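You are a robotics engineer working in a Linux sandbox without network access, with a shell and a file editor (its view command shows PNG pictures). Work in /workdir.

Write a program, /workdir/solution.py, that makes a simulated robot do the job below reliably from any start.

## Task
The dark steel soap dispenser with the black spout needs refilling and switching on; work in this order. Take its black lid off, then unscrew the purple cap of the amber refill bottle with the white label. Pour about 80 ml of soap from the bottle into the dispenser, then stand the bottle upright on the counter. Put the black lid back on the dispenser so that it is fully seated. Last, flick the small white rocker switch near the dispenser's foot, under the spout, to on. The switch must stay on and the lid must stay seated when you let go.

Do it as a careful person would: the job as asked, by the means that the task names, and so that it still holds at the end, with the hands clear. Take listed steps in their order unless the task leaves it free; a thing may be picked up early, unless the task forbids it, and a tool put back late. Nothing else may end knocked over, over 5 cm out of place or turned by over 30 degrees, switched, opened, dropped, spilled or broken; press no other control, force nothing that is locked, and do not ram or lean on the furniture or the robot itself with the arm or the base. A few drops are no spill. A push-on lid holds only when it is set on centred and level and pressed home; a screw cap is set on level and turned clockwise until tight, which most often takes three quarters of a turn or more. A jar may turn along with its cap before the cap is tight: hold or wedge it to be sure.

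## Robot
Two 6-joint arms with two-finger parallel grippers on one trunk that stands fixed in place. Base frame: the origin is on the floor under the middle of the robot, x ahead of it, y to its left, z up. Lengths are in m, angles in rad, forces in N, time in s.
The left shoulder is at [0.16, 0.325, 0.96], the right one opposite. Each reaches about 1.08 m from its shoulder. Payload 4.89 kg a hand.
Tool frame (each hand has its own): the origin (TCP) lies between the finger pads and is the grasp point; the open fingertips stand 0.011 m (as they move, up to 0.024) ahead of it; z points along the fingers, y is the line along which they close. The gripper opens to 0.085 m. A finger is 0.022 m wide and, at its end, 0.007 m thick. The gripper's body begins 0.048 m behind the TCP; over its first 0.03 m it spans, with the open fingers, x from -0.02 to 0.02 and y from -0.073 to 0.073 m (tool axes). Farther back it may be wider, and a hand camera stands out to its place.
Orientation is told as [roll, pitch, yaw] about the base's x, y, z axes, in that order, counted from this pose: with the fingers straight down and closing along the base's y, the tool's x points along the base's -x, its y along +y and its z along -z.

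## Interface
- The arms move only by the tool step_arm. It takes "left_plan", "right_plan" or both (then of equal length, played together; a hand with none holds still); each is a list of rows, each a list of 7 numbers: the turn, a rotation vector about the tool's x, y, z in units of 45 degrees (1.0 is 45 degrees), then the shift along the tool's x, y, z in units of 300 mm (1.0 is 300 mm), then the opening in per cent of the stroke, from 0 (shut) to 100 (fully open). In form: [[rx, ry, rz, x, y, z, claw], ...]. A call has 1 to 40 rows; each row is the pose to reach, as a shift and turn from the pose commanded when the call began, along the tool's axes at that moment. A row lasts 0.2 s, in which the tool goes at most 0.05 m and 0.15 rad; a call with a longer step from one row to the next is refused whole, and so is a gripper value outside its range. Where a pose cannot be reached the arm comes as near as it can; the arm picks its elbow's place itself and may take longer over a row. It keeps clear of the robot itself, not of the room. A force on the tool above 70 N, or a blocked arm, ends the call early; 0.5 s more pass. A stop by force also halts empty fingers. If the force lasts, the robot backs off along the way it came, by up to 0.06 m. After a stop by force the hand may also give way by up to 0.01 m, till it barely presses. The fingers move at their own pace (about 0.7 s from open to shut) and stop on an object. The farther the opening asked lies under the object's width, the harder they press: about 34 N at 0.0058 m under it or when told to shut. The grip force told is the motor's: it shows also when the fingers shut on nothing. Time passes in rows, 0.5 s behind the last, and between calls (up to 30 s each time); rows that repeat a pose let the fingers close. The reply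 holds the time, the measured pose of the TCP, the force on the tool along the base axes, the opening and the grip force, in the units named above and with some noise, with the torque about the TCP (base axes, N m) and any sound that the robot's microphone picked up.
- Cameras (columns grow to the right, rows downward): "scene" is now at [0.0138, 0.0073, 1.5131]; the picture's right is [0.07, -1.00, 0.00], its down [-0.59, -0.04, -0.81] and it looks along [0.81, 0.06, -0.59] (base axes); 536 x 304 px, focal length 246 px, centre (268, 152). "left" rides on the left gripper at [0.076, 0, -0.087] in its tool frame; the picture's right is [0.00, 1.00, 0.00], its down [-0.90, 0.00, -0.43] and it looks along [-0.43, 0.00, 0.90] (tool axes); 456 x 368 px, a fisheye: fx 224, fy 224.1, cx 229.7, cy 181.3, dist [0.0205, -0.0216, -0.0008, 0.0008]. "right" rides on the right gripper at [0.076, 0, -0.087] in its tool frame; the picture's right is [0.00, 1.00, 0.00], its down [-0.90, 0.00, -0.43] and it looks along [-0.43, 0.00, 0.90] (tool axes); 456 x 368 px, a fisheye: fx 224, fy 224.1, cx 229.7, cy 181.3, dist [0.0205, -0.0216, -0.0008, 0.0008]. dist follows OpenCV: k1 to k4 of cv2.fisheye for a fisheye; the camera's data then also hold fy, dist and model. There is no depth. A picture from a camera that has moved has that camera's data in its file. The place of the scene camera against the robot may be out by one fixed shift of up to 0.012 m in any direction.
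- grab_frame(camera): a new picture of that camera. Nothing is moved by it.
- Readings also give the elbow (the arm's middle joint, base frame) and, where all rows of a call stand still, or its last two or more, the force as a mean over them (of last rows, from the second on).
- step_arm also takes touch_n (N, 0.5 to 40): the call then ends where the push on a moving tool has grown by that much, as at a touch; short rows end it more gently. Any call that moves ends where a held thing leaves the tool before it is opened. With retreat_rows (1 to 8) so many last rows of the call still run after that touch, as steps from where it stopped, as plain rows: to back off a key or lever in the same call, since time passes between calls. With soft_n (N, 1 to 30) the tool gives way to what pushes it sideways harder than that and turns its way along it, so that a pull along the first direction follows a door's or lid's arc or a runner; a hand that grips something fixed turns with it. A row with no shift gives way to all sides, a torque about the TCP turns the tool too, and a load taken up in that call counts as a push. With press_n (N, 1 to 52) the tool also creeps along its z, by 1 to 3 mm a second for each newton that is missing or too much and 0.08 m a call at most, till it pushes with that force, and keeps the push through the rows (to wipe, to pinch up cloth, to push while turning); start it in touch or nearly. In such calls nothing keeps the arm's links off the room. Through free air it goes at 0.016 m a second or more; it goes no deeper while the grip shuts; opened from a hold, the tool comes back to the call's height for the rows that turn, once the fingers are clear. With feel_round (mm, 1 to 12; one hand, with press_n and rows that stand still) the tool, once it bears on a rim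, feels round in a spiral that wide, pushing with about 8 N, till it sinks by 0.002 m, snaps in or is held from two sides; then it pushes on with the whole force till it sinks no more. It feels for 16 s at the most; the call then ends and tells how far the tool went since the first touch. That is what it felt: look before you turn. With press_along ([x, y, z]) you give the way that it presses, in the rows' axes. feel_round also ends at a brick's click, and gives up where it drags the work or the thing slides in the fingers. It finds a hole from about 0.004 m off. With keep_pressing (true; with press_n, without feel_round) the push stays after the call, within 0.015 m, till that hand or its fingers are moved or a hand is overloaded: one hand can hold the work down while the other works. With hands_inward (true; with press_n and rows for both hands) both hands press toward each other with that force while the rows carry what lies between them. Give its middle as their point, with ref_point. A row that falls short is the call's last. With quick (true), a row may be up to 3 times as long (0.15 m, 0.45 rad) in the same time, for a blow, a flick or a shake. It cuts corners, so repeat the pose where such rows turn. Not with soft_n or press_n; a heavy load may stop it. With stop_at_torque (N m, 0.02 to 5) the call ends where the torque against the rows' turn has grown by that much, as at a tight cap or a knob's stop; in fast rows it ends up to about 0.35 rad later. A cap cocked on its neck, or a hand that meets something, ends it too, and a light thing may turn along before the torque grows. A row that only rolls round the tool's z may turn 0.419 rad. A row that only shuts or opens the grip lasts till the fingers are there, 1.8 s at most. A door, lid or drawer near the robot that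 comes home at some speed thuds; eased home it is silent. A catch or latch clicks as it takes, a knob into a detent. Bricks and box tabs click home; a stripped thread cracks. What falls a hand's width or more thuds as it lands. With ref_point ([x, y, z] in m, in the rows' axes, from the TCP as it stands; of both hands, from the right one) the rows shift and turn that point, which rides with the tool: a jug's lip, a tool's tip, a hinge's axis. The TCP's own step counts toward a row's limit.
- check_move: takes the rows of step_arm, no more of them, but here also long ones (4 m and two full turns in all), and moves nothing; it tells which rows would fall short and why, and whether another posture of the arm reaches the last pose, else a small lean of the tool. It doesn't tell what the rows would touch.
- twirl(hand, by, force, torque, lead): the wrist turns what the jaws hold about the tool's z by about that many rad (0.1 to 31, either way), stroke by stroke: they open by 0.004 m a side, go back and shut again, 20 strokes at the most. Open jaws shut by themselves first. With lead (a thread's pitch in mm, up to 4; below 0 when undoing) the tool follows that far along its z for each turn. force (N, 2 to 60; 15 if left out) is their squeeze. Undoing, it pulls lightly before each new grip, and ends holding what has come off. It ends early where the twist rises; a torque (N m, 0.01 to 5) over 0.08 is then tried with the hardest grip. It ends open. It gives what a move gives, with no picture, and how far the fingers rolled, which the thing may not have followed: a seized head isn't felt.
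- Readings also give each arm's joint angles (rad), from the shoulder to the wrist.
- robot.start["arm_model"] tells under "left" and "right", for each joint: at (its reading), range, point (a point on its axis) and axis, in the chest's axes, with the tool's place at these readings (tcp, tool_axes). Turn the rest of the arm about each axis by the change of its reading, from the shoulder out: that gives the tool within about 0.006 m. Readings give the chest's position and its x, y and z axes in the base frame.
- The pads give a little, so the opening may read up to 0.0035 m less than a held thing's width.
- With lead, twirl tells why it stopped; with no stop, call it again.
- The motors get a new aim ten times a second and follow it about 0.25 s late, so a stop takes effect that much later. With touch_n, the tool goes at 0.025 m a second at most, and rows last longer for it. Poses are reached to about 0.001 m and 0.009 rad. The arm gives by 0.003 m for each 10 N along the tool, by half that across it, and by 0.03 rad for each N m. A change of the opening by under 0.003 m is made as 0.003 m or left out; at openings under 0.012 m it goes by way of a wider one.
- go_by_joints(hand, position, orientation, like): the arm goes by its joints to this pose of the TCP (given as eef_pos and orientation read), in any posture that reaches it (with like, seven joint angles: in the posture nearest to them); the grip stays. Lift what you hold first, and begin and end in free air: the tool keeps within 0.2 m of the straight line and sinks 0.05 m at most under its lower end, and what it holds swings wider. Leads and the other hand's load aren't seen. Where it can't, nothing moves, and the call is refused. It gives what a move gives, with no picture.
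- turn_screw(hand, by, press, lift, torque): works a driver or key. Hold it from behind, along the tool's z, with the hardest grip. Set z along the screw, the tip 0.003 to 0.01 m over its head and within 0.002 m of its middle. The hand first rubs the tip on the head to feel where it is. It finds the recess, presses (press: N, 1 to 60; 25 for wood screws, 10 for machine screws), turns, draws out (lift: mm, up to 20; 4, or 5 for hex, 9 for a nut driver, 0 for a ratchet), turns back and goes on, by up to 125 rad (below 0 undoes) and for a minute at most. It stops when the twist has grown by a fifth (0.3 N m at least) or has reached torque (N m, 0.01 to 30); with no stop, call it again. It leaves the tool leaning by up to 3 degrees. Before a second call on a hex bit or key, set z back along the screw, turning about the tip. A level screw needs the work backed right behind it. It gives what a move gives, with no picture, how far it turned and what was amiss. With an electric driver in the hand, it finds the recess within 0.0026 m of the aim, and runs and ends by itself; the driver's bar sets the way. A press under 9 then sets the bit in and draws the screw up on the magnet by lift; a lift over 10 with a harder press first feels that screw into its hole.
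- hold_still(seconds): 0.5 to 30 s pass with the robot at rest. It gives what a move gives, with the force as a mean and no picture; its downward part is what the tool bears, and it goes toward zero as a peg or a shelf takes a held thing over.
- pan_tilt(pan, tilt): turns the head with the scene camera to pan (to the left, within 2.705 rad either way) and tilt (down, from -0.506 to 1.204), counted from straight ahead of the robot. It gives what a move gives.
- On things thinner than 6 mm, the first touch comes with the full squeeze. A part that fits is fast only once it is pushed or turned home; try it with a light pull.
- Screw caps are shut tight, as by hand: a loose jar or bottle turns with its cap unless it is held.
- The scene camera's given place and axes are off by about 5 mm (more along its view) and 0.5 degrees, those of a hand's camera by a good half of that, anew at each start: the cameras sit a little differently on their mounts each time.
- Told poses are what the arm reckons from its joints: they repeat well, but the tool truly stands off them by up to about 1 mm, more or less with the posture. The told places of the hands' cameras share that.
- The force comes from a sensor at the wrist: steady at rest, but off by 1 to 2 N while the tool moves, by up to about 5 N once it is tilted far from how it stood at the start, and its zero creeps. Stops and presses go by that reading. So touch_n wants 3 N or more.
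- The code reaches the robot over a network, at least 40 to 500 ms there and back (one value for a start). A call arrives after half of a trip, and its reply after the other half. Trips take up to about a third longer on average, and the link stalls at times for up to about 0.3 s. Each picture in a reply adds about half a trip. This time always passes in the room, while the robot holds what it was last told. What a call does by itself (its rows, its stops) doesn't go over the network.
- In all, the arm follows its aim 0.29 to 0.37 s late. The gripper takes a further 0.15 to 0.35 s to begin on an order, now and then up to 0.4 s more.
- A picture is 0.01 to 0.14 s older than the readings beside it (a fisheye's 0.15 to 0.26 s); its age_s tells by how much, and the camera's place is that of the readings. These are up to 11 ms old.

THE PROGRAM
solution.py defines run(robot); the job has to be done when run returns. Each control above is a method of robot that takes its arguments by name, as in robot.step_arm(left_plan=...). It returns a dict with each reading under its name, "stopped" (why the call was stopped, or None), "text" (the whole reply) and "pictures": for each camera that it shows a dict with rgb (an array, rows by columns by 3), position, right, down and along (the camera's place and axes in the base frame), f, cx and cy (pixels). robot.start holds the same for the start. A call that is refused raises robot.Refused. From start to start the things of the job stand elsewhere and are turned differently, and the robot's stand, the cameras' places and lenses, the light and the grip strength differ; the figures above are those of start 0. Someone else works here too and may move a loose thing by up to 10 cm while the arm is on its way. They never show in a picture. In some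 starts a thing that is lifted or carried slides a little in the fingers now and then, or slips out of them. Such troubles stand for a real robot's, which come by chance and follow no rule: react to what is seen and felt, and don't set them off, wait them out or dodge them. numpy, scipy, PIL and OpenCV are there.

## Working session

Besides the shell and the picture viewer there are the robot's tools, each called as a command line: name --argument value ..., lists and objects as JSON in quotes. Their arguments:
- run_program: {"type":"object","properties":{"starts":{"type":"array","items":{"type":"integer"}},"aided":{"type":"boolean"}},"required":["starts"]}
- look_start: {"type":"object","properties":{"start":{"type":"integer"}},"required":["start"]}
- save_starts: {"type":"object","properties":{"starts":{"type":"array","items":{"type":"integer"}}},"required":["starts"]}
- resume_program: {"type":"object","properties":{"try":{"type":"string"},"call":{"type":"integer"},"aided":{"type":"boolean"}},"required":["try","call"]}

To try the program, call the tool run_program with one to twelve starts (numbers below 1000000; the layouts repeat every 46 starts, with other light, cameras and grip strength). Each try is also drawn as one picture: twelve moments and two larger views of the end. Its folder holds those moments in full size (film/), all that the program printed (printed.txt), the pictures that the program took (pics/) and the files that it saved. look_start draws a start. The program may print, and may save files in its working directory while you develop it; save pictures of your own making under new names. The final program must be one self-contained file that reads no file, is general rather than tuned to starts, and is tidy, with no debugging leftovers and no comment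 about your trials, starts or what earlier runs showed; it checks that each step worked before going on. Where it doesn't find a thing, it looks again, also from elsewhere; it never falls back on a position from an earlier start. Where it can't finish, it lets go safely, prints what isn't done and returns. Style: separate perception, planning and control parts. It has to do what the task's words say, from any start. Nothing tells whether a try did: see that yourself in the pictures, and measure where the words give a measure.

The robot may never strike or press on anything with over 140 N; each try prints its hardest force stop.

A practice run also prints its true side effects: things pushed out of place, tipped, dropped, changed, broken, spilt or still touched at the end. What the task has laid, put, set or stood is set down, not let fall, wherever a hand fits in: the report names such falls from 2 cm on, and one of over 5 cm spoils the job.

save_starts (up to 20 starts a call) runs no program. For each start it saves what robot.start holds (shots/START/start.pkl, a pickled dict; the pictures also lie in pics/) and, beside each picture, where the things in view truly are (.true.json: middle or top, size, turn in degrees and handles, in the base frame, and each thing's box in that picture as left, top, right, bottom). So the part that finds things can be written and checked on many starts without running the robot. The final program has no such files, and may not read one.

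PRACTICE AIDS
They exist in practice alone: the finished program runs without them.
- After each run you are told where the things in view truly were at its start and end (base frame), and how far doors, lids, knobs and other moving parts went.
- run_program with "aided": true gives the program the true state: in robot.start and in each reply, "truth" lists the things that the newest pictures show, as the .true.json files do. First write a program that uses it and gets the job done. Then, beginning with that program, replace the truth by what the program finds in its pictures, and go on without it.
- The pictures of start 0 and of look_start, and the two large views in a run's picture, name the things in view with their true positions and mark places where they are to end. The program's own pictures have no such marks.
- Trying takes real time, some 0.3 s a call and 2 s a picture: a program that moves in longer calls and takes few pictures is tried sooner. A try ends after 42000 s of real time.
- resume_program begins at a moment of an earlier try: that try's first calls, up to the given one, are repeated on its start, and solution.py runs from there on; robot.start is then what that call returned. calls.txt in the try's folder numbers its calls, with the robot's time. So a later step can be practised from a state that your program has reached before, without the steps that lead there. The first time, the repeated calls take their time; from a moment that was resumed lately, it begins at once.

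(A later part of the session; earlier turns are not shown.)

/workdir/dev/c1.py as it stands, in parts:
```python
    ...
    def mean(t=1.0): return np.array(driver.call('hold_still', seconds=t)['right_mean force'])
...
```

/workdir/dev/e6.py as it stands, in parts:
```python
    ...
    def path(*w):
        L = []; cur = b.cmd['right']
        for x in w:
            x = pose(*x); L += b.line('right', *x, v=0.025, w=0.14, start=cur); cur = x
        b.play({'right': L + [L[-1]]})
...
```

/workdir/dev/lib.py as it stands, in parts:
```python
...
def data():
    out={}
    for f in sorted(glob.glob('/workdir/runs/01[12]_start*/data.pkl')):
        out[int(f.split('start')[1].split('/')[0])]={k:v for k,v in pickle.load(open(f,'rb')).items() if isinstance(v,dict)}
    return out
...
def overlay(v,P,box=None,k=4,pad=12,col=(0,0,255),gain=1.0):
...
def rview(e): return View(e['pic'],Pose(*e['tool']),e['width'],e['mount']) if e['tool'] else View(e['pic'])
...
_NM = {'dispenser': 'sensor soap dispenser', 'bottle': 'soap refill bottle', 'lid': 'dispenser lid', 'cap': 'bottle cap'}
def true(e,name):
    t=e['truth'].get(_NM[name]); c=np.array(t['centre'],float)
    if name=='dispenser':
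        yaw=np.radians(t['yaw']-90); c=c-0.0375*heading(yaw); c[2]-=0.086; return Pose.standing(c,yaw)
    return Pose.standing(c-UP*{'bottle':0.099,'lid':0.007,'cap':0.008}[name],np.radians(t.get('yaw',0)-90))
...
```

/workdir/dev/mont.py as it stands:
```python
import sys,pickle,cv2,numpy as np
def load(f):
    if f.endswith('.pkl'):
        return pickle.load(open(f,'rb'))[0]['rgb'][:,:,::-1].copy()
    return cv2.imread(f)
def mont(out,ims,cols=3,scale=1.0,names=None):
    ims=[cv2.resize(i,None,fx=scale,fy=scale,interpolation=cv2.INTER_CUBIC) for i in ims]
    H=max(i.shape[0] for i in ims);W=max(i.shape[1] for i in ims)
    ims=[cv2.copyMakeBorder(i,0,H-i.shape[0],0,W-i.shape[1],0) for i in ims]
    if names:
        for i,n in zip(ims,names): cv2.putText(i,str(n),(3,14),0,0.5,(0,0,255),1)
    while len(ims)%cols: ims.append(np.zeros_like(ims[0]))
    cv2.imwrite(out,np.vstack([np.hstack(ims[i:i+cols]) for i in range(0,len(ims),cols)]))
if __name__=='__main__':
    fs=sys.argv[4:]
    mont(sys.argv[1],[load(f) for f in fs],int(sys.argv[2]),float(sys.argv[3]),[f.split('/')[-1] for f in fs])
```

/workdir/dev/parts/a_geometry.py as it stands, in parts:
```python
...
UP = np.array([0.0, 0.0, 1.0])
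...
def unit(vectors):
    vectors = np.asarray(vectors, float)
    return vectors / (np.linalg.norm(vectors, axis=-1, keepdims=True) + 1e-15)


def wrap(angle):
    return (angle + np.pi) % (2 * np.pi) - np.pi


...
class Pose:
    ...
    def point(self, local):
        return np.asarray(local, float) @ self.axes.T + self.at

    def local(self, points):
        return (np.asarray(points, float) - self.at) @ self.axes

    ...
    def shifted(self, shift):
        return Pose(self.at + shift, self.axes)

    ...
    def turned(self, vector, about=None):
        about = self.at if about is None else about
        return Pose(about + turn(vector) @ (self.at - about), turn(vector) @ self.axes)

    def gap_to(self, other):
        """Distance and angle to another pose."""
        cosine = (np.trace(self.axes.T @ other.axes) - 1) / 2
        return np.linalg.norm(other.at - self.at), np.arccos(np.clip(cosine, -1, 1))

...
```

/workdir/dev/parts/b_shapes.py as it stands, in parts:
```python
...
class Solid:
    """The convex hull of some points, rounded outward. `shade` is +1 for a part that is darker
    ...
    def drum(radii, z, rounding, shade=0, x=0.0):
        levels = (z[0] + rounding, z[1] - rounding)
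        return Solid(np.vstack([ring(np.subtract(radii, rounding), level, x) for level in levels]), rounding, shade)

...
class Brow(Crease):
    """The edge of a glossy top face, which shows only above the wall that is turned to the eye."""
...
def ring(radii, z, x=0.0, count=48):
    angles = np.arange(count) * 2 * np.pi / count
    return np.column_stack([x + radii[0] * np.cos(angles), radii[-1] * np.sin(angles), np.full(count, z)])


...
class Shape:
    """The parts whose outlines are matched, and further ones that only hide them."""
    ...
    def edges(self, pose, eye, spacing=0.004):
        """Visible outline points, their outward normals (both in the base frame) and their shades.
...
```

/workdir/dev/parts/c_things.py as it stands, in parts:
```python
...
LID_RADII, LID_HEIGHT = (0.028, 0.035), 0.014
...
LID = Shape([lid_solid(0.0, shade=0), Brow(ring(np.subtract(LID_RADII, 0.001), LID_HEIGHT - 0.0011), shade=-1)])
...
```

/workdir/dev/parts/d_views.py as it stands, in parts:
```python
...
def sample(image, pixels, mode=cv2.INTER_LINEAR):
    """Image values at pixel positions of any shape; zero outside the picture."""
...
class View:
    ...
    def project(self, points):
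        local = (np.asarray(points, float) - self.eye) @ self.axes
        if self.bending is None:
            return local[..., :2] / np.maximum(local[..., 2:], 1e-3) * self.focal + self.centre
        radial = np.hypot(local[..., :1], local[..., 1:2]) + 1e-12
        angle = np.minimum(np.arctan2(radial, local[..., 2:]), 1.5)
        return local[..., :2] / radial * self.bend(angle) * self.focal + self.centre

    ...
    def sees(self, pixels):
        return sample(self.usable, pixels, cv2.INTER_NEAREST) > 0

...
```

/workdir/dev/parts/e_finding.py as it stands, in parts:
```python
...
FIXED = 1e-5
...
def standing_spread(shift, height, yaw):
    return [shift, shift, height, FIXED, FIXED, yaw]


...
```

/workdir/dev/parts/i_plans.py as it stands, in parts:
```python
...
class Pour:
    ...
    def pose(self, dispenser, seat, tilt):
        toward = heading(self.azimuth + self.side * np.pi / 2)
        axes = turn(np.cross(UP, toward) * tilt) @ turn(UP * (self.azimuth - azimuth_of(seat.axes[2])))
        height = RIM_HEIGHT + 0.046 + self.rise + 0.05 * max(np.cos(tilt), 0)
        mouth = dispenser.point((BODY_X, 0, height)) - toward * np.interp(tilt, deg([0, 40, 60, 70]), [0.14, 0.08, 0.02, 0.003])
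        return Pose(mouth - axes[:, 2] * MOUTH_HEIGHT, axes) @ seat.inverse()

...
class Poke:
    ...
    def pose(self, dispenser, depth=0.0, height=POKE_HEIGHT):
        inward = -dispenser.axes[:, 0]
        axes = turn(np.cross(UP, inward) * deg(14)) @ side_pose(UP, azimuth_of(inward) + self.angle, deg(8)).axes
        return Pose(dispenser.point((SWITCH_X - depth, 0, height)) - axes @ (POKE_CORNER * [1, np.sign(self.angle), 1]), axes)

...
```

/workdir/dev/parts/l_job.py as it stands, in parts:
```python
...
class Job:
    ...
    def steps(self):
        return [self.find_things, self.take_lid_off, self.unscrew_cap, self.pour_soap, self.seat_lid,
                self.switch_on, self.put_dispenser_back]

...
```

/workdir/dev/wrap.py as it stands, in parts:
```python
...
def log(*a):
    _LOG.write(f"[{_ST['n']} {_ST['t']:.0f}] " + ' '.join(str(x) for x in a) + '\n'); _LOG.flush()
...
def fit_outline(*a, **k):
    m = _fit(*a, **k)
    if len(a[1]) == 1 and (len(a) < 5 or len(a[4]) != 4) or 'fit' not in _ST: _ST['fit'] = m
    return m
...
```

View /workdir/v/m.png

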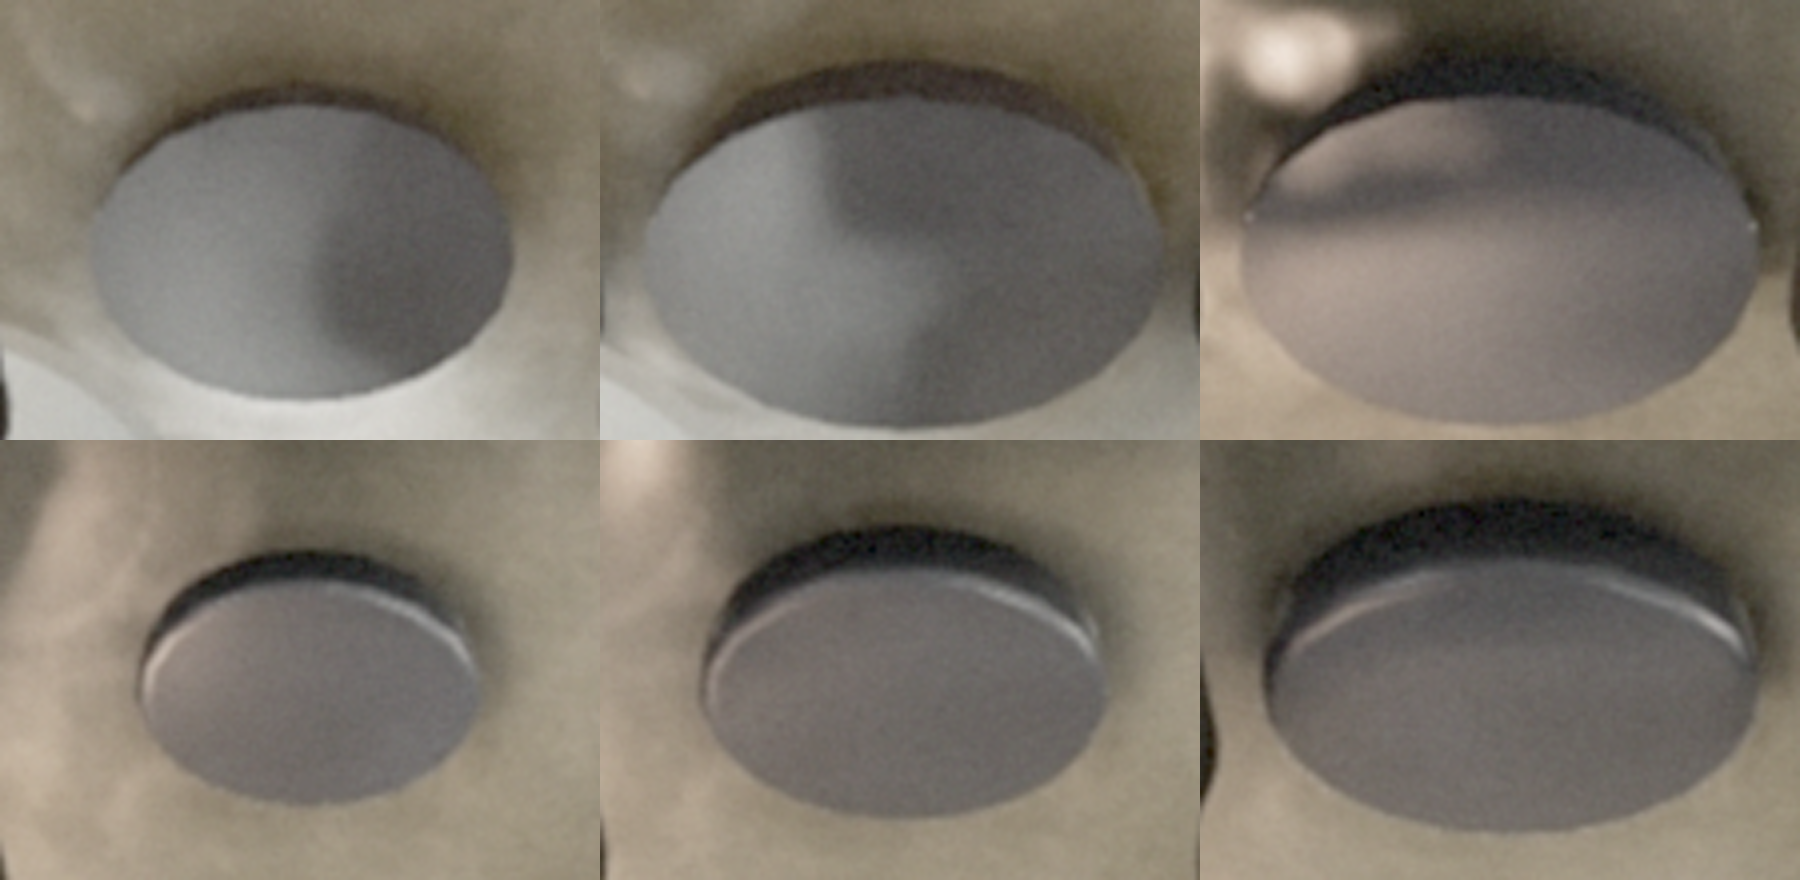

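```bash
cd /workdir/dev; cat ev.py; cat > x.py <<'E'
exec(open('lib.py').read())
def gleam(v,pose):
    rings=[pose.point(ring(np.subtract(LID_RADII,i),LID_HEIGHT-d,count=48)) for i,d in ((-.0005,.002),(0,.0015),(.0005,.001),(.001,.0007),(.0015,.0004),(.002,.0002),(.003,0),(.004,0),(.005,0),(.006,0),(.007,0))]
    P=np.array(rings); px=v.project(P); L=np.log(sample(v.colour.mean(2),px)+20)
    near=(unit(P[4]-pose.point(UP*LID_HEIGHT))*unit(v.eye-P[4])).sum(1)
    ok=v.sees(px).all(0)&(near>0.05)
    ridge=np.max([np.minimum(L[k]-L[k-3:k].min(0) if k>=3 else L[k]-L[:k].min(0),L[k]-L[k+1:k+4].min(0)) for k in range(2,8)],0)
    return np.percentile(ridge[ok],85) if ok.sum()>6 else np.nan
FL=Shape([Solid.drum(np.subtract(LID_RADII,.0002),(0.002,LID_HEIGHT),.0002),Brow(ring(np.subtract(LID_RADII,.0002),LID_HEIGHT),shade=-1)])
for f in sorted(glob.glob('/workdir/runs/02[4569]_*/data.pkl')):
    R=pickle.load(open(f,'rb')); out=[];o2=[]
    for e in R['views']:
        for t in e.get('tags',[]):
            if t[0]=='track' and t[1]=='lid' and e['step']=='seat_lid':
                v=rview(e); p=Pose(t[2],t[3]); sp=standing_spread(.004,.0005,.1)
                a=fit_outline(LID,[v],p,sp,(4,3,2,2)); b=fit_outline(FL,[v],p,sp,(4,3,2,2))
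                out.append(round(float(gleam(v,a.pose)),2)); o2.append(round(b.score-a.score,2))
    if out: print(f.split('/')[-2],out,o2)
E
python3 x.py
```

```text
exec(open('lib.py').read())
S=pickle.load(open('tagged.pkl','rb'))
def shape_of(e,name):
    T=e['truth']
    if name=='bottle': return CAPPED_BOTTLE if e['step']!='pour_soap' and np.linalg.norm(np.subtract(T['bottle cap']['centre'],T['soap refill bottle']['centre']))<.1 else OPEN_BOTTLE
    if name=='dispenser': return CLOSED_DISPENSER if e['step'] in('switch_on','put_dispenser_back','take_lid_off') else OPEN_DISPENSER
    return {'lid':LID,'cap':CAP}[name]
def bottle_tracks():
    out={}
    for e in S:
        if e['tags'][0][:2]==('track','bottle'):
            v=rview(e); t=true(e,'bottle'); m=fit_outline(shape_of(e,'bottle'),[v],Pose(np.r_[t.at[:2]+[.002,-.002],.875]),standing_spread(.006,.001,FIXED),(9,6,4,3,2,2))
            d=np.linalg.norm(v.eye-t.at-UP*.15); key=(e['camera'],'top' if v.tool.axes[2,2]<-.99 else 'near' if d<.16 else 'far')
            out.setdefault(key,[]).append((m.score,1000*np.linalg.norm((m.pose.at-t.at)[:2]),1000*(m.pose.at[2]-.875)))
    for k,a in sorted(out.items()): a=np.array(a); print(k,len(a),'score',np.percentile(a[:,0],[0,10,50]).round(2),'err',np.percentile(a[:,1],[50,90,100]).round(1),'z',np.percentile(a[:,2],[5,50,95]).round(1))
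024_start0 [nan, 0.3, 0.6, 0.66] [-0.08, -0.14, -0.15, 0.0]
024_start13 [0.12, 0.22, 0.32, 0.46] [-0.13, -0.25, -0.24, -0.19]
024_start8 [0.15, 0.35, 0.45, 0.57] [-0.19, -0.16, -0.17, -0.22]
025_start1 [nan, nan, nan, nan] [-0.01, -0.11, -0.17, -0.22]
025_start10 [0.1, 0.11, 0.12, 0.18] [-0.03, -0.02, -0.09, 0.0]
025_start2 [0.21, 0.31, 0.44, 0.45] [-0.04, -0.11, -0.01, 0.03]
025_start5 [0.03, 0.43, 0.47, 0.44] [-0.08, -0.08, -0.07, -0.07]
025_start9 [0.28, 0.41, 0.46, 0.49] [-0.14, -0.22, -0.19, -0.22]
026_start11 [0.25, 0.33, 0.34, 0.38] [-0.13, -0.23, -0.23, -0.16]
026_start12 [nan, nan, 0.53, 0.63] [0.01, -0.21, -0.14, -0.17]
026_start14 [0.23, 0.33, 0.29, 0.26] [0.15, 0.02, -0.03, 0.02]
026_start4 [0.29, nan, 0.01, 0.31, nan, 0.01] [-0.08, -0.21, -0.0, -0.06, -0.21, -0.03]
026_start6 [nan, nan, 0.49, 0.54] [-0.07, -0.09, -0.28, -0.28]
026_start7 [0.31, 0.47, 0.52, 0.45] [0.11, -0.1, -0.13, -0.05]
029_start11 [0.02, 0.01, 0.03, 0.0, -0.01, 0.0, 0.19, 0.01, -0.0, 0.01, 0.09] [0.22, 0.23, 0.26, 0.11, -0.06, 0.25, 0.24, 0.15, 0.22, 0.26, 0.25]
029_start12 [nan, nan, 0.44, 0.42] [-0.1, -0.13, -0.18, -0.14]
029_start15 [0.01, 0.02, 0.12, 0.22] [-0.2, -0.17, -0.15, -0.05]
029_start26 [0.17, 0.37, nan, nan] [-0.03, -0.09, -0.05, -0.1]
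029_start27 [0.08, 0.2, 0.25, 0.42] [-0.13, -0.24, -0.26, -0.18]
029_start28 [0.38, 0.44, 0.53, 0.4] [-0.0, -0.13, -0.19, -0.19]
029_start3 [0.12, 0.32, 0.59, 0.58] [-0.13, -0.11, -0.19, -0.22]
029_start4 [0.4, 0.57, 0.58, 0.31] [-0.19, -0.19, -0.17, -0.04]
```

```bash
cd /workdir/dev; grep -h -E "load |SETBACK|thud" ../runs/026_start11/log.txt | cut -c1-150 | head -40; echo; grep -H SLID ../runs/029_*/log.txt | cut -c9-110; cat dry.py dd.sh
```

```text
[34 70] load lid v13 s 0.65 sh 0.89 w 0.068 err [-0.4, -0.1, 0.4] yaw 0.1 lean 0.0 seat [1.7, 0.0, 21.9]
[35 70] load lid v14 s 0.66 sh 0.90 w 0.068 err [-0.4, -0.1, 0.4] yaw 0.1 lean 0.0 seat [1.7, 0.0, 21.9]
[37 76] load lid v15 s 0.62 sh 0.89 w 0.0675 err [-1.2, 0.3, -1.1] yaw 0.0 lean 3.8 seat [2.7, 0.2, 25.8]
[39 78] load lid v16 s 0.65 sh 0.91 w 0.0675 err [-1.5, 0.0, -0.3] yaw 0.1 lean 0.1 seat [2.7, 0.2, 25.8]
[60 118] load bottle v23 s 0.56 sh 0.58 w 0.0624 err [-0.4, 0.1, 0.3] yaw  lean 0.0 seat [-100.1, 0.0, 8.6]
[62 122] load bottle v24 s 0.29 sh 0.51 w 0.0616 err [1.6, 0.5, 6.6] yaw  lean 0.1 seat [-100.1, 0.0, 8.6]
[78 169] load cap v32 s 0.86 sh 0.68 w 0.0333 err [-0.4, -0.6, 1.2] yaw  lean 0.0 seat [-0.1, 0.0, 21.6]
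[79 169] load cap v33 s 0.86 sh 0.68 w 0.0333 err [-0.4, -0.6, 1.2] yaw  lean 0.0 seat [-0.1, 0.0, 21.6]
[81 177] load cap v34 s 0.92 sh 0.68 w 0.0333 err [0.3, 0.1, 0.8] yaw  lean 0.0 seat [-0.1, 0.0, 21.6]
[88 194] load bottle v36 s 0.17 sh 0.26 w 0.0616 err [0.7, 0.9, 6.4] yaw  lean 0.3 seat [-100.1, 0.0, 8.6]
[90 198] load bottle v37 s 0.42 sh 0.31 w 0.0616 err [-1.1, -1.2, -2.1] yaw  lean 0.7 seat [-108.9, 0.8, 8.2]
[93 203] load bottle v39 s 0.57 sh 0.43 w 0.0616 err [-0.8, -2.3, -0.1] yaw  lean 59.7 seat [-108.9, 0.8, 8.2]
[96 207] load bottle v41 s 0.69 sh 0.36 w 0.0616 err [-0.6, -2.4, 0.6] yaw  lean 85.1 seat [-108.9, 0.8, 8.2]
[103 237] load bottle v43 s 0.57 sh 0.26 w 0.0616 err [-1.1, -1.1, -2.1] yaw  lean 0.1 seat [-108.9, 0.8, 8.2]
[105 242] load bottle v44 s 0.60 sh 0.30 w 0.0616 err [-1.4, -0.8, -1.7] yaw  lean 0.1 seat [-108.9, 0.8, 8.2]
[135 299] load lid v55 s 0.66 sh 0.88 w 0.068 err [-1.8, -0.5, 0.1] yaw 0.2 lean 0.1 seat [1.9, 0.0, 21.8]
[136 299] load lid v56 s 0.64 sh 0.89 w 0.068 err [-1.8, -0.5, 0.1] yaw 0.2 lean 0.1 seat [1.9, 0.0, 21.8]
[141 305] load lid v60 s 0.72 sh 0.91 w 0.0675 err [1.5, -0.4, -2.3] yaw 0.8 lean 5.7 seat [-0.5, 0.1, 27.7]
[146 312] load lid v64 s 0.62 sh 0.91 w 0.0675 err [0.1, 0.4, -2.7] yaw 1.0 lean 0.0 seat [-0.5, 0.1, 27.7]
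[149 319] load lid v66 s 0.65 sh 0.91 w 0.0675 err [-0.4, 0.1, -2.6] yaw 0.5 lean 0.1 seat [-0.5, 0.1, 27.7]

029_start11/log.txt:[91 204] SLID cap [0.4, -0.4, -3.7] 0.0 s 0.89
029_start11/log.txt:[257 530] SLID lid [-0.1, -0.8, -0.7] 2.8 s 0.69
029_start11/log.txt:[523 1009] SLID lid [0.5, -0.3, 18.5] 1.0 s 0.46
029_start15/log.txt:[37 67] SLID lid [-1.0, -0.2, 0.3] 2.6 s 0.64
029_start3/log.txt:[71 170] SLID cap [-0.1, 0.4, -5.6] 0.0 s 0.71
029_start3/log.txt:[132 290] SLID lid [-1.2, -0.7, 7.4] 1.8 s 0.57
"""dry run with perfect perception: python3 dry.py first last [nudge seeds]"""
exec(open('/workdir/dev/lib.py').read())
import traceback, types
STATES=pickle.load(open('/workdir/dev/states.pkl','rb'))
VERB=os.environ.get('V')
class Sim:
    def __init__(s,n,seed):
        st=STATES[n]; s.rng=np.random.default_rng(seed*100+n); s.out=[]; s.rows=0
        s.W,s.tools,_=world_of(st); s.C=s.W.counter
        s.true=dict(s.W.things); s.true['bottle']=Pose.standing(s.true['bottle'].at,st['byaw'])
        s.held={LEFT:None,RIGHT:None}; s.w={LEFT:WIDE_OPEN,RIGHT:WIDE_OPEN}; s.level=.034
        s.nudge_at=int(s.rng.integers(0,9)) if seed else -1; s.napp=0; s.worst={}
        s.home=s.true['dispenser']
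    def log(s,*a): s.out.append(' '.join(str(x) for x in a)); VERB and print(*a)
    def nudge(s,name):
        if any(h and h[0]==name for h in s.held.values()): return False
        W=s.job.scene.world
        for _ in range(100):
            d=s.rng.uniform(.04,.10)*heading(s.rng.uniform(0,7)); p=s.true[name].shifted(d)
            b=placed(CARRIED[name],p); others=np.vstack(list(W.bulk.values()))
            if s.C.room_at(p.at)>FOOT_RADIUS[name]+.005 and (s.C.distance(b[:,:3])[1]-b[:,3]).min()>0.0 and all((distance_to(k,q,b[:,:3])-b[:,3]).min()>.01 for k,q in s.true.items() if k!=name) and (cdist(b[:,:3],others[:,:3])-b[:,3:]-others[:,3]).min()>.02:
                s.true[name]=p; s.log(f'NUDGE {name} {np.round(d[:2],2)}')
                if name=='dispenser' and s.step!='put_dispenser_back': s.home=s.home.shifted(d)
                return True
class FDriver(Driver):
    def __init__(d,sim): d.s=sim; d.sounds=set(); d.opening=dict(sim.w); d.reading={'stopped':None,'text':'still held'}
    def call(d,*a,**k): return d.reading
    def pose(d,h): return d.s.tools[h]
    def width(d,h): return d.s.w[h]
    def force(d,h): return np.zeros(3)
    def view(d,c): return types.SimpleNamespace(eye=d.s.tools[c].point(CAMERA_AT) if c in OTHER else None)
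    def grip(d,h,o):
        d.opening[h]=o; d.s.w[h]=o
        if o>.08: d.s.held[h]=None
        return o
    def play(d,h,poses,**o):
        s=d.s; assert len(poses)<=40
        for p in poses:
            j=s.W.arms[h].joints(p)
            if j is None or s.W.arms[h].slack(j)<-.002: s.log('SHORT',h,j is None or round(s.W.arms[h].slack(j),3),[f.name for f in traceback.extract_stack()][-5:-1]); return True
            s.tools[h]=p; s.rows+=1
            if s.held[h]:
                name,seat=s.held[h]; q=p@seat
                if name in s.true or name in('lid','cap'): s.true[name]=q
                if 'touch_n' in o and q.at[2]<s.C.level+1e-4 and poses[-1].at[2]<poses[0].at[2]:
                    s.true[name]=Pose.standing(s.C.under(q).at+np.r_[s.rng.normal(0,.001,2),0],q.yaw); return False
            b=s.W.arms[h].balls(j,p,s.w[h]); P,r=b[:,:3],b[:,3]
            g={'clutter':(s.C.distance(P)[1]-r).min()}
            for k,q in s.true.items():
                if not(s.held[h] and s.held[h][0]==k) and not (k=='bottle' and q.lean>.1) and not (k=='lid' and q.at[2]>1) and not(k=='cap' and q.at[2]>1): g[k]=(distance_to(k,q,P)-r)[:-4].min()
            for k,v in g.items():
                if v<-.004 and v<s.worst.get((h,k),(0,))[0]: s.worst[h,k]=(round(float(v),3),s.step,[f.name for f in traceback.extract_stack() if f.name not in('play','follow','move','try_travel','travel')][-1])
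        return True
class FScene(Scene):
    def view(c,camera,target): return c.driver.view(camera)
    def search(c,name,views,middle,reach): return Match(c.driver.s.true[name],.8,1) if name in c.driver.s.true and c.driver.s.true[name].at[2]<.9 else Match(Pose(middle),0,0)
    def fit_standing(c,name,views,guess,*a,**k): return c.search(name,views,guess.at,0)
    def track(c,name,hand,close=False):
        s=c.driver.s; t=s.true[name]
        c.places[name]=c.counter.under(Pose.standing(t.at+s.rng.normal(0,.0007,3),0 if name in('bottle','cap') else t.yaw+s.rng.normal(0,.005))); c.seen_in[name]=[c.driver.view(hand)]; return c.places[name]
    def check_load(c,h): return c.loads[h]
class FHands(Hands):
    def approach(h,hand,name,*a,**k):
        s=h.driver.s; s.napp+=1
        if s.napp>s.nudge_at>=0 and s.nudge(name): s.nudge_at=-1
        return Hands.approach(h,hand,name,*a,**k)
    def close(h,hand,name,place):
        s=h.driver.s; h.driver.opening[hand]=0; s.w[hand]=GRIP_WIDTH[name]
        if name not in s.true: s.true[name]=place
        s.held[hand]=(name,s.tools[hand].inverse()@s.true[name])
        h.scene.loads[hand]=Load(name,s.tools[hand].inverse()@place)
    def bear_down(h,*a): pass
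    def set_down(h,hand,place):
        was=h.driver.s.true[h.scene.loads[hand].name]; Hands.set_down(h,hand,place); n=h.scene.loads[hand].name
        if n in('bottle','dispenser') or VERB: t=h.driver.s.true[n]; h.driver.s.log(f'{n[0]}({100*np.linalg.norm((t.at-was.at)[:2]):.0f},{57.3*wrap(t.yaw-was.yaw):.0f})' if not VERB else f'set {n} {t.at}')
class FJob(Job):
    def __init__(j,sim):
        Driver_,Scene_,Hands_=Driver,Scene,Hands; G=globals()
        G.update(Driver=lambda r:FDriver(sim),Scene=FScene,Hands=FHands)
        try: Job.__init__(j,types.SimpleNamespace(start=STATES[0]['start']))
        finally: G.update(Driver=Driver_,Scene=Scene_,Hands=Hands_)
        j.s=sim; sim.job=j; j.scene.arms=sim.W.arms
    def find_things(j):
        "find"
        j.scene.counter=j.s.C
        for k,p in j.s.W.things.items(): j.scene.put(k,p)
        j.home=j.left_at=j.scene.places['dispenser']; j.bottle_home=j.scene.places['bottle'].at
    def press_lid(j,offset):
        g=j.scene.places['dispenser']@LID_SEAT@j.scene.loads[LEFT].seat.inverse(); require(j.driver.pose(LEFT).gap_to(g)[0]<.04,'not over'); j.driver.move(LEFT,g); j.s.true.pop('lid'); j.s.held[LEFT]=None; return True
    def poke_switch(j,poke,*a,**k): j.driver.move(RIGHT,poke.ready(j.scene.places['dispenser'])); j.switched=True; j.s.log(f'poke{57.3*poke.angle:.0f}'); return True
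    def right_bottle(j,pour):
        if j.tilt_reached: j.s.level=.007
        Job.right_bottle(j,pour)
    def steps(j):
        def wrapped(step):
            def g():
                j.s.step=step.__name__; j.s.log('|'+step.__name__[:4]); t0=time.process_time()
                try: step()
                except Exception as e:
                    j.s.log('SETBACK',str(e).replace('there is ','') if isinstance(e,Setback) else traceback.format_exc()[-500:],[f.name for f in traceback.extract_tb(e.__traceback__)][-4:-1:2]); j.s.bad=j.s.bad or (j.scene.world,dict(j.s.tools),dict(j.scene.loads),j); raise
                if time.process_time()-t0>8: j.s.log(f'{time.process_time()-t0:.0f}s')
            g.__doc__=step.__doc__; return g
        return [wrapped(s) for s in Job.steps(j)]
def shows_inside(view,bottle): return abs(wrap(azimuth_of(view.eye-bottle.at)-SIM.true['bottle'].yaw-deg(270)))>deg(72)
def measure_level(sightings,highest): return SIM.level,(5. if SIM.level>.01 else 1.)
def is_capped(*a): return False
_Job=Job
def dry(n,seed=0,allowed=2):
    global SIM,SETBACKS_ALLOWED,print
    SIM=Sim(n,seed); SIM.bad=None; SETBACKS_ALLOWED=allowed
    src=open('/workdir/dev/parts/l_job.py').read(); ns={**globals(),'Job':lambda r:FJob(SIM),'print':lambda t:SIM.log('FAILED')}
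    exec(src[src.index('def run(robot)'):],ns); ns['run'](None)
    d=SIM.true['dispenser'].gap_to(SIM.home)
    if d[0]>.02 or d[1]>.2: SIM.log('AWAY',np.round(d,2))
    return SIM
if __name__=='__main__' and len(sys.argv)>1:
    quiet=os.environ.get('Q')
    for seed in eval(sys.argv[2]) if len(sys.argv)>2 else [0]:
        for n in eval(sys.argv[1]):
            s=dry(n,seed); t=' '.join(s.out)
            if not quiet or s.worst or any(k in t for k in('FAILED','SHORT','AWAY','0s')) or t.count('SETBACK')>t.count('NUDGE'): print(n,seed,s.rows,t.replace('|find |take','')[:int(quiet or 420)],s.worst or '',flush=True)
#!/bin/bash
# dd.sh seeds
cd /workdir/dev; (python3 dry.py "range(0,36,2)" "$1" > d1.txt 2>&1 & python3 dry.py "range(1,36,2)" "$1" > d2.txt 2>&1; wait); cat d1.txt d2.txt | sort -n -k1,1 -s
```

```bash
cd /workdir/dev; cat > x.py <<'E'
exec(open('lib.py').read())
import re
# true slide (in tool axes) between consecutive checks of one grasp, against the change in width
for f in sorted(glob.glob('/workdir/runs/02[24569]_*/data.pkl')):
    R=pickle.load(open(f,'rb')); prev={}
    for i,e in enumerate(R['views']):
        for t in e.get('tags',[]):
            if t[0]=='track' and e['width'] and e['width']>.08: prev.pop(e['camera'],None)
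            if t[0]=='load' and _NM[t[1]] in e['truth']:
                tool=Pose(*e['tool']); c=tool.local(e['truth'][_NM[t[1]]]['centre']); p=prev.get(e['camera'])
                if p and p[0]==t[1]:
                    d=1000*(c-p[1]); dw=1000*(e['width']-p[2])
                    if np.linalg.norm(d)>2.8 or abs(dw)>.05: print(f.split('/')[-2],i,e['step'][:6],t[1],d.round(1),round(dw,1))
                prev[e['camera']]=(t[1],c,e['width'])
E
python3 x.py; for d in ../runs/02[569]_*; do grep -B2 -A1 'snap' $d/log.txt | grep -A1 'heard: snap' | grep -o 'bear [0-9]* \[.*\]' | tr '\n' ' '; done
```

```text
022_start13 15 take_l lid [-1.1  0.1  4.4] -0.9
024_start13 77 pour_s bottle [-0.8 -0.2 -0.3] -1.2
024_start8 28 take_l lid [-0.2  0.2  1.5] -0.3
024_start8 46 pour_s bottle [-0.1  0.2  0.2] -0.6
024_start8 49 pour_s bottle [-0.2  0.9  0.1] 0.6
024_start8 62 pour_s bottle [-4.1  0.5 -2.3] -0.6
024_start8 64 pour_s bottle [-5.9  1.9 -2.8] 0.0
024_start8 69 pour_s bottle [-3.9  0.2 -1. ] 0.0
025_start10 36 pour_s bottle [-0.2 -0.1 -0.1] -0.3
025_start10 43 pour_s bottle [-0.2 -0.3  0.1] 0.3
025_start5 39 pour_s bottle [ 0.6 -0.1  1.1] -0.3
025_start5 44 pour_s bottle [ 0.3  0.5 -0.2] 0.3
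025_start6 44 pour_s bottle [-0.9  0.1 -2. ] -0.4
025_start6 68 pour_s bottle [-4.3 -0.2 -0.2] 0.0
025_start6 70 pour_s bottle [-3.1  0.4 -1.2] 0.0
025_start9 15 take_l lid [ 0.3 -0.8  0. ] -0.4
025_start9 27 unscre bottle [-4.   0.2 -1.3] 0.0
025_start9 40 pour_s bottle [-0.7  0.7 -2.8] 0.0
026_start11 15 take_l lid [-0.1 -0.3  2.7] -0.5
026_start11 24 unscre bottle [-6.5 -0.6 -1.5] -0.8
026_start11 60 seat_l lid [0.4 0.3 3. ] -0.5
026_start12 22 unscre bottle [-4.8  0.1 -1.7] -0.8
026_start12 28 unscre cap [0.5 0.1 0. ] -0.5
026_start12 37 pour_s bottle [ 0.5 -0.9 -0.2] -0.4
026_start14 37 pour_s bottle [-1.4  2.5 -0. ] 0.0
026_start14 38 pour_s bottle [-0.7 -0.6 -1.4] -0.5
026_start6 10 take_l bottle [-1.7 -0.2 -1.5] -0.4
026_start6 56 unscre cap [ 0.3 -0.3 -3.6] -0.2
026_start6 66 pour_s bottle [-0.1 -0.6 -1.3] -0.5
029_start11 48 pour_s bottle [-1.2  0.5 -2.1] -0.8
029_start11 71 seat_l lid [ 0.2 -0.2 -3.1] 0.0
029_start11 78 seat_l lid [ 0.5  0.5 -2.1] -0.5
029_start11 114 seat_l lid [ 0.1 -0.4 -3.5] 0.0
029_start11 148 seat_l lid [-0.4 -0.3 -8.3] -1.7
029_start11 154 seat_l lid [-4.4 -0.3 -4. ] 0.0
029_start11 157 seat_l lid [-2.9 -0.6 -2.5] -0.5
029_start15 65 seat_l lid [-0.3  1.2 -0.1] -0.3
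029_start15 70 seat_l lid [-0.5 -0.5 -0.7] 0.3
029_start28 37 pour_s bottle [ 0.5 -0.6 -1.4] -0.8
029_start28 51 seat_l lid [-0.5 -0.7  2. ] -0.8
029_start3 27 unscre cap [ 0.8  0.3 -6.6] -0.3
029_start3 55 seat_l lid [ 0.4 -0.1  6.5] -1.5
029_start3 63 put_di dispenser [-0.4 -0.6 -3.2] 0.0
bear 30 [-1.0, 2.0, 26.8] bear 30 [0.0, 0.1, 26.1] bear 18 [-3.2, 0.9, 16.1] bear 18 [2.5, -0.8, 15.8] bear 30 [-3.1, 0.8, 25.3] bear 30 [-0.3, 1.1, 26.5] bear 30 [0.2, -2.0, 25.7] bear 18 [0.2, 3.1, 16.7] bear 18 [-3.4, 4.0, 17.4] bear 18 [-0.1, -1.7, 15.5] bear 30 [-3.4, 2.9, 25.4] bear 30 [-0.7, -0.4, 26.3] bear 18 [1.6, -0.2, 14.7] bear 18 [-2.9, 1.3, 14.4] bear 18 [-1.1, 0.2, 15.7] bear 30 [0.6, 0.2, 25.3] bear 30 [2.0, 1.4, 24.6] 
```

```bash
cd /workdir/dev; cat > x3.py <<'E'
exec(open('lib.py').read())
if not os.path.exists('heldflat.pkl'):
    H=[]
    for f in sorted(glob.glob('/workdir/runs/02[24569]_*/data.pkl')):
        R=pickle.load(open(f,'rb')); last=None
        for i,e in enumerate(R['views']):
            for t in e.get('tags',[]):
                if t[0]=='load' and t[1] in('lid','cap') and _NM[t[1]] in e['truth'] and e['truth'][_NM[t[1]]].get('tilt',0)<(90 if t[1]=='lid' else 400):
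                    key=tuple(e['tool'][0].round(3))
                    if key!=last: H.append((f.split('/')[-2],i,t[1],e))
                    last=key
    pickle.dump(H,open('heldflat.pkl','wb'))
H=pickle.load(open('heldflat.pkl','rb'))
def flat(shape,view,expected,side=.0005,bonus=.08):
    axis=expected.axes[:,2]
    still=fit_outline(shape,[view],expected,[side,side,0.0007,FIXED,FIXED,0.02],(4,3,2),expected.axes)
    slid=[fit_outline(shape,[view],expected.shifted(axis*rise).turned(axis*spin),[side,side,0.002,FIXED,FIXED,0.05],(6,4,3,2),expected.axes) for rise in (-.008,-.004,0,.004,.008) for spin in (-.2,0,.2)]
    best=max(slid,key=lambda m:m.score-.2*m.pose.gap_to(expected)[1])
    return best if best.score>still.score+bonus else replace(still,pose=expected)
rng=np.random.default_rng(0)
V=[(rview(e),true(e,n),n,tag,i) for tag,i,n,e in H if n=='lid']
print(len(V))
for side in (.0002,.0004):
  for dz,dy in ((0,0),(.004,0),(.007,0),(-.006,.2)):
    A=[]
    for v,T,n,tag,i in V[::2]:
        ex=T.shifted(np.r_[rng.normal(0,.0006,2),dz]).turned(UP*dy); m=flat(LID,v,ex,side)
        d=m.pose.at-T.at; A.append([1000*np.hypot(*d[:2]),1000*abs(d[2]),abs(57.3*wrap(m.pose.yaw-T.yaw)),1-m.score])
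    A=np.array(A); print(side,dz,dy,'med',np.median(A,0).round(2),'90',np.percentile(A,90,axis=0).round(2),'max',A.max(0).round(2))
E
time python3 x3.py
```

```text
142
0.0002 0 0 med [0.71 0.   0.   0.48] 90 [1.26 2.95 3.02 0.58] max [ 1.6   6.89 11.06  0.67]
0.0002 0.004 0 med [0.73 1.37 1.04 0.47] 90 [1.34 3.8  3.2  0.57] max [ 1.95  5.64 10.81  0.66]
0.0002 0.007 0 med [0.66 0.97 0.94 0.46] 90 [1.26 2.34 9.66 0.6 ] max [ 2.24  7.   12.67  0.73]
0.0002 -0.006 0.2 med [0.71 1.26 1.09 0.46] 90 [1.24 3.86 9.97 0.56] max [ 2.32  9.8  11.59  0.69]
0.0004 0 0 med [0.7  0.   0.   0.46] 90 [1.1  3.34 1.79 0.59] max [1.76 7.33 9.85 0.72]
0.0004 0.004 0 med [0.61 1.21 0.9  0.43] 90 [1.11 3.9  2.61 0.53] max [ 1.73 12.3  10.55  0.61]
0.0004 0.007 0 med [0.54 1.27 0.86 0.45] 90 [1.02 2.74 2.49 0.55] max [ 1.6   3.9  12.49  0.67]
0.0004 -0.006 0.2 med [0.65 1.2  0.91 0.42] 90 [1.16 3.49 9.93 0.56] max [ 1.96  7.66 11.46  0.69]
real	0m58.967s
user	0m58.046s
sys	0m1.068s
```

```bash
cd /workdir/dev; cat > x.py <<'E'
src=open('x3.py').read(); exec(src[:src.index('for side in')])
ims=[]
for v,T,n,tag,i in V:
    m=flat(LID,v,T,.0004); d=m.pose.at-T.at; y=57.3*wrap(m.pose.yaw-T.yaw)
    if abs(d[2])>.0028 or abs(y)>5:
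        s=flat(LID,v,T,.0004,9)
        print(tag,i,(1000*d).round(1),round(y),round(m.score,2),round(s.score,2),round(57.3*np.arccos(-v.tool.axes[2,2])))
        P=LID.edges(T,v.eye,.003)[0]; c=v.project(P).mean(0).astype(int); box=[c[0]-75,c[1]-55,c[0]+75,c[1]+55]
        ims.append(overlay(v,P,box,k=3,gain=1.8))
ims=ims[:16]
while len(ims)%4: ims.append(ims[0]*0)
cv2.imwrite('/workdir/v/m.png',np.vstack([np.hstack(ims[k:k+4]) for k in range(0,len(ims),4)]))
E
python3 x.py
```

```text
142
024_start1 15 [-0.4  0.5 -3.7] 1 0.76 0.66 30
025_start1 13 [-0.1  0.4 -2.9] 1 0.79 0.62 30
025_start10 20 [-0.2  0.3 -5.6] -2 0.57 0.43 30
025_start10 52 [-0.  -0.2 -3.1] 0 0.46 0.35 10
025_start10 57 [-0.2 -0.1 -3. ] 0 0.46 0.32 10
026_start11 66 [-0.2 -0.1 -3. ] 0 0.5 0.22 5
026_start4 25 [-0.5 -0.1 -3.3] -1 0.67 0.5 30
026_start4 27 [-0.3  0.1 -5.8] 1 0.53 0.43 30
029_start15 15 [-0.2  0.4 -2.6] -10 0.54 0.43 42
029_start15 16 [ 0.1  0.3 -4.4] -4 0.6 0.46 42
029_start15 65 [-0.   0.1 -3.4] 0 0.48 0.3 20
029_start15 67 [ 0.   0.1 -3.7] 1 0.46 0.31 20
029_start15 69 [ 0.   0.  -3.3] 1 0.42 0.3 20
029_start15 70 [-0.  -0.  -1.3] -10 0.46 0.29 21
029_start26 19 [-0.1  0.1  0.1] -9 0.67 0.52 42
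029_start4 25 [ 0.  -0.4 -3.3] -1 0.68 0.59 42
029_start4 27 [-0.3 -0.  -3.3] 1 0.71 0.62 42
```

View /workdir/v/m.png

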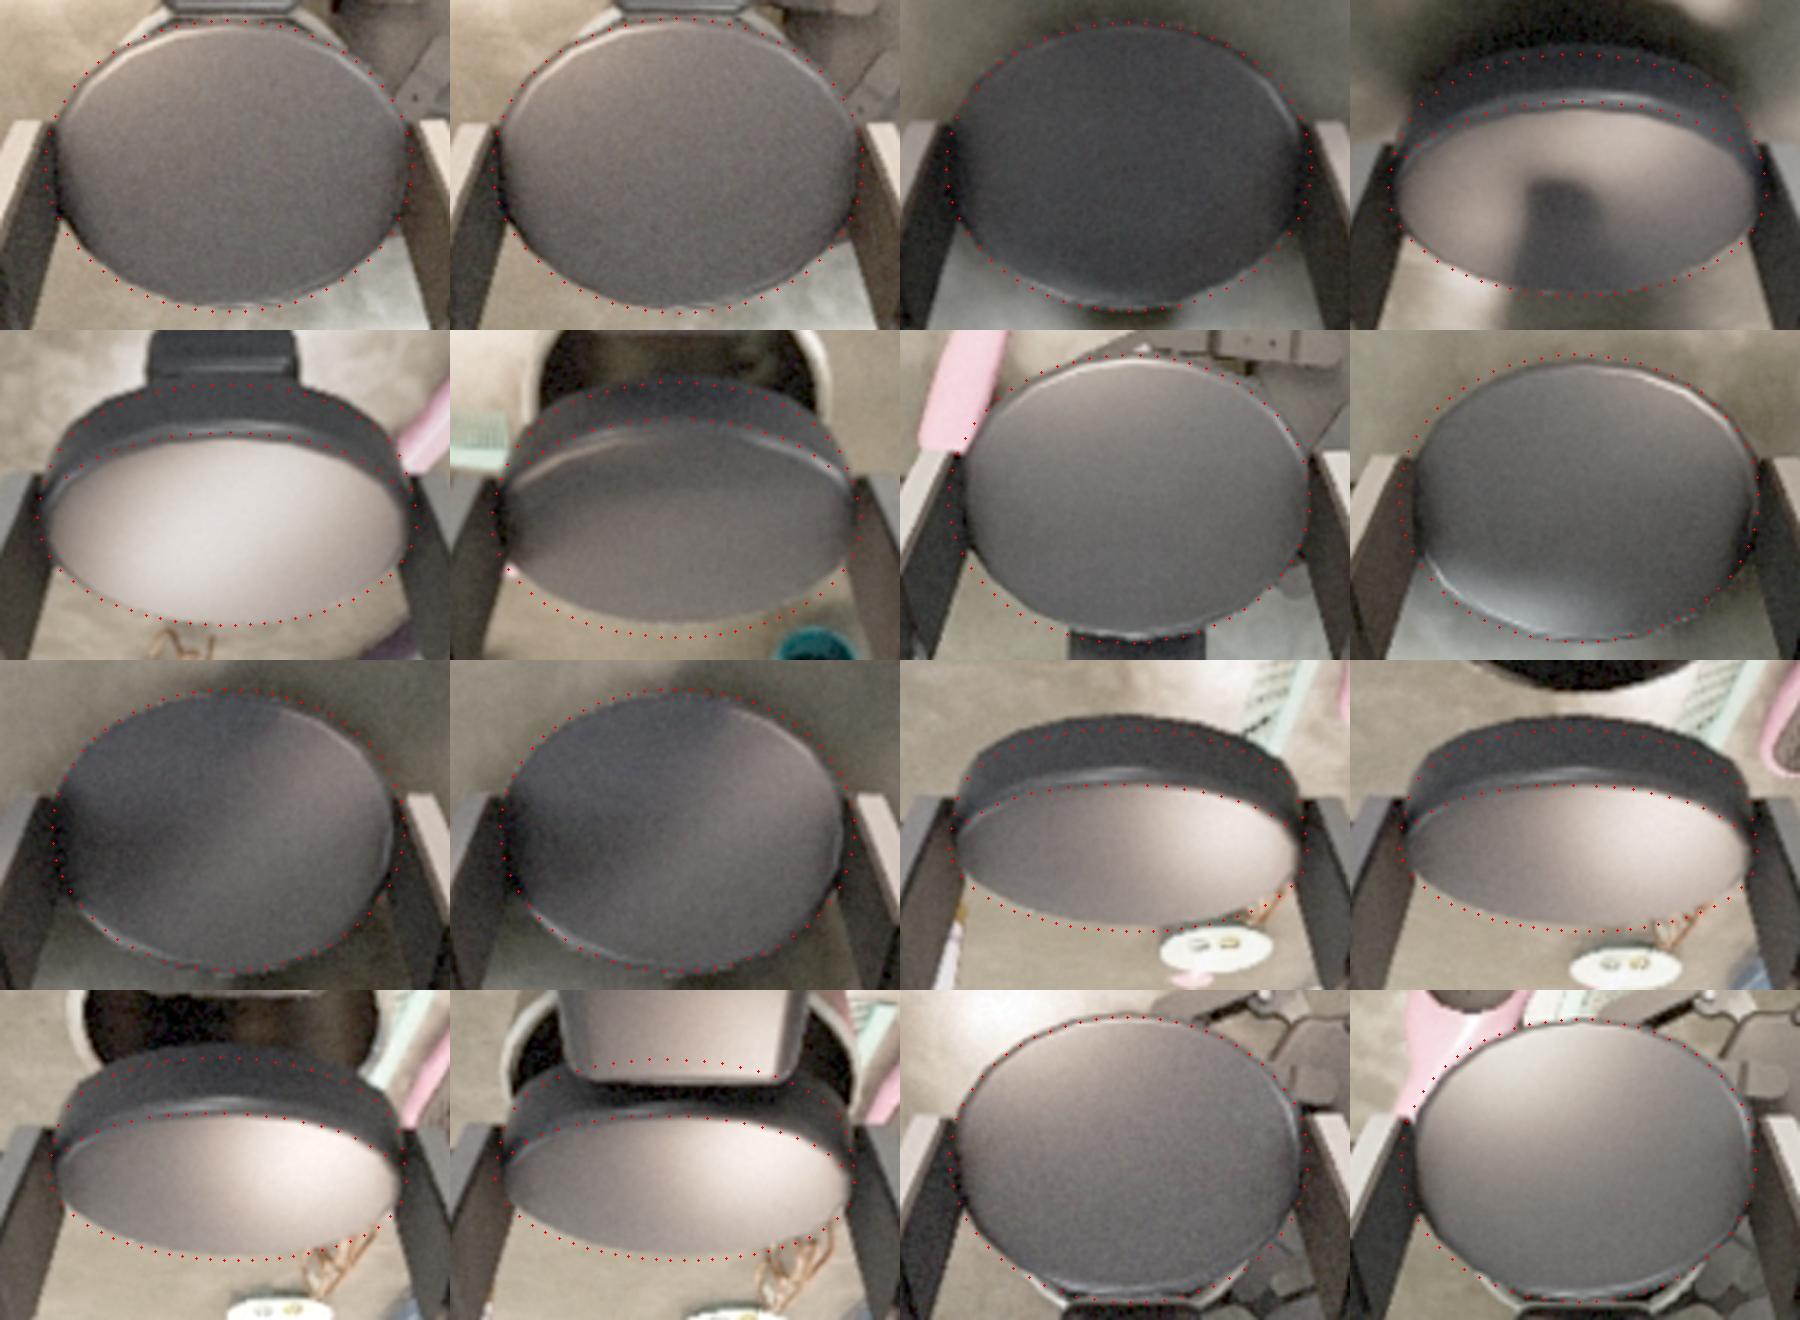

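```bash
cd /workdir/dev; cat > x.py <<'E'
src=open('x3.py').read(); exec(src[:src.index('for side in')])
S=pickle.load(open('tagged.pkl','rb'))
ST=[(rview(e),true(e,'lid')) for e in S if e['tags'][0][:2]==('track','lid')]
U=[(v,T) for v,T,*_ in V[::2]]+ST[::2]; print(len(U),len(ST))
def mk(p):
    i0,z0,i1,z1,i2,z2,ib,zb=np.array(p)/1000
    return Shape([Solid(np.vstack([ring(np.subtract(LID_RADII,i),z) for i,z in((i0,z0),(i1,z1),(i2,z2))]),0.0),Brow(ring(np.subtract(LID_RADII,ib),zb),shade=-1)])
def sc(sh): return np.mean([fit_outline(sh,[v],T,[.0002,.0002,.0001,FIXED,FIXED,.01],(3,2),T.axes).score for v,T in U])
print('old',sc(LID))
p=np.array([0,0,.8,11.5,2.5,13.8,1,12.9]); b=sc(mk(p)); print(b)
for step in (.6,.3,.15):
  for it in range(2):
    for k in range(8):
        for s in (1,-1):
            moved=False
            while True:
                q=p.copy(); q[k]+=s*step*(2 if k==3 else 1); c=sc(mk(q))
                if c>b+3e-4: p,b,moved=q,c,True
                else: break
            if moved: break
  print(step,p.round(2),round(b,3),flush=True)
E
time python3 x.py
```

```text
142
108 73
old 0.47804388311842066
0.551045917601293
0.6 [ 0.   0.   0.8 11.5  2.5 13.8  1.  11.7] 0.554
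0.3 [ 0.   0.   0.5 11.5  2.5 13.8  1.3 11.1] 0.559
0.15 [ 0.    0.    0.5  11.5   2.5  13.8   1.45 10.8 ] 0.562
real	0m35.728s
user	0m34.159s
sys	0m1.760s
```

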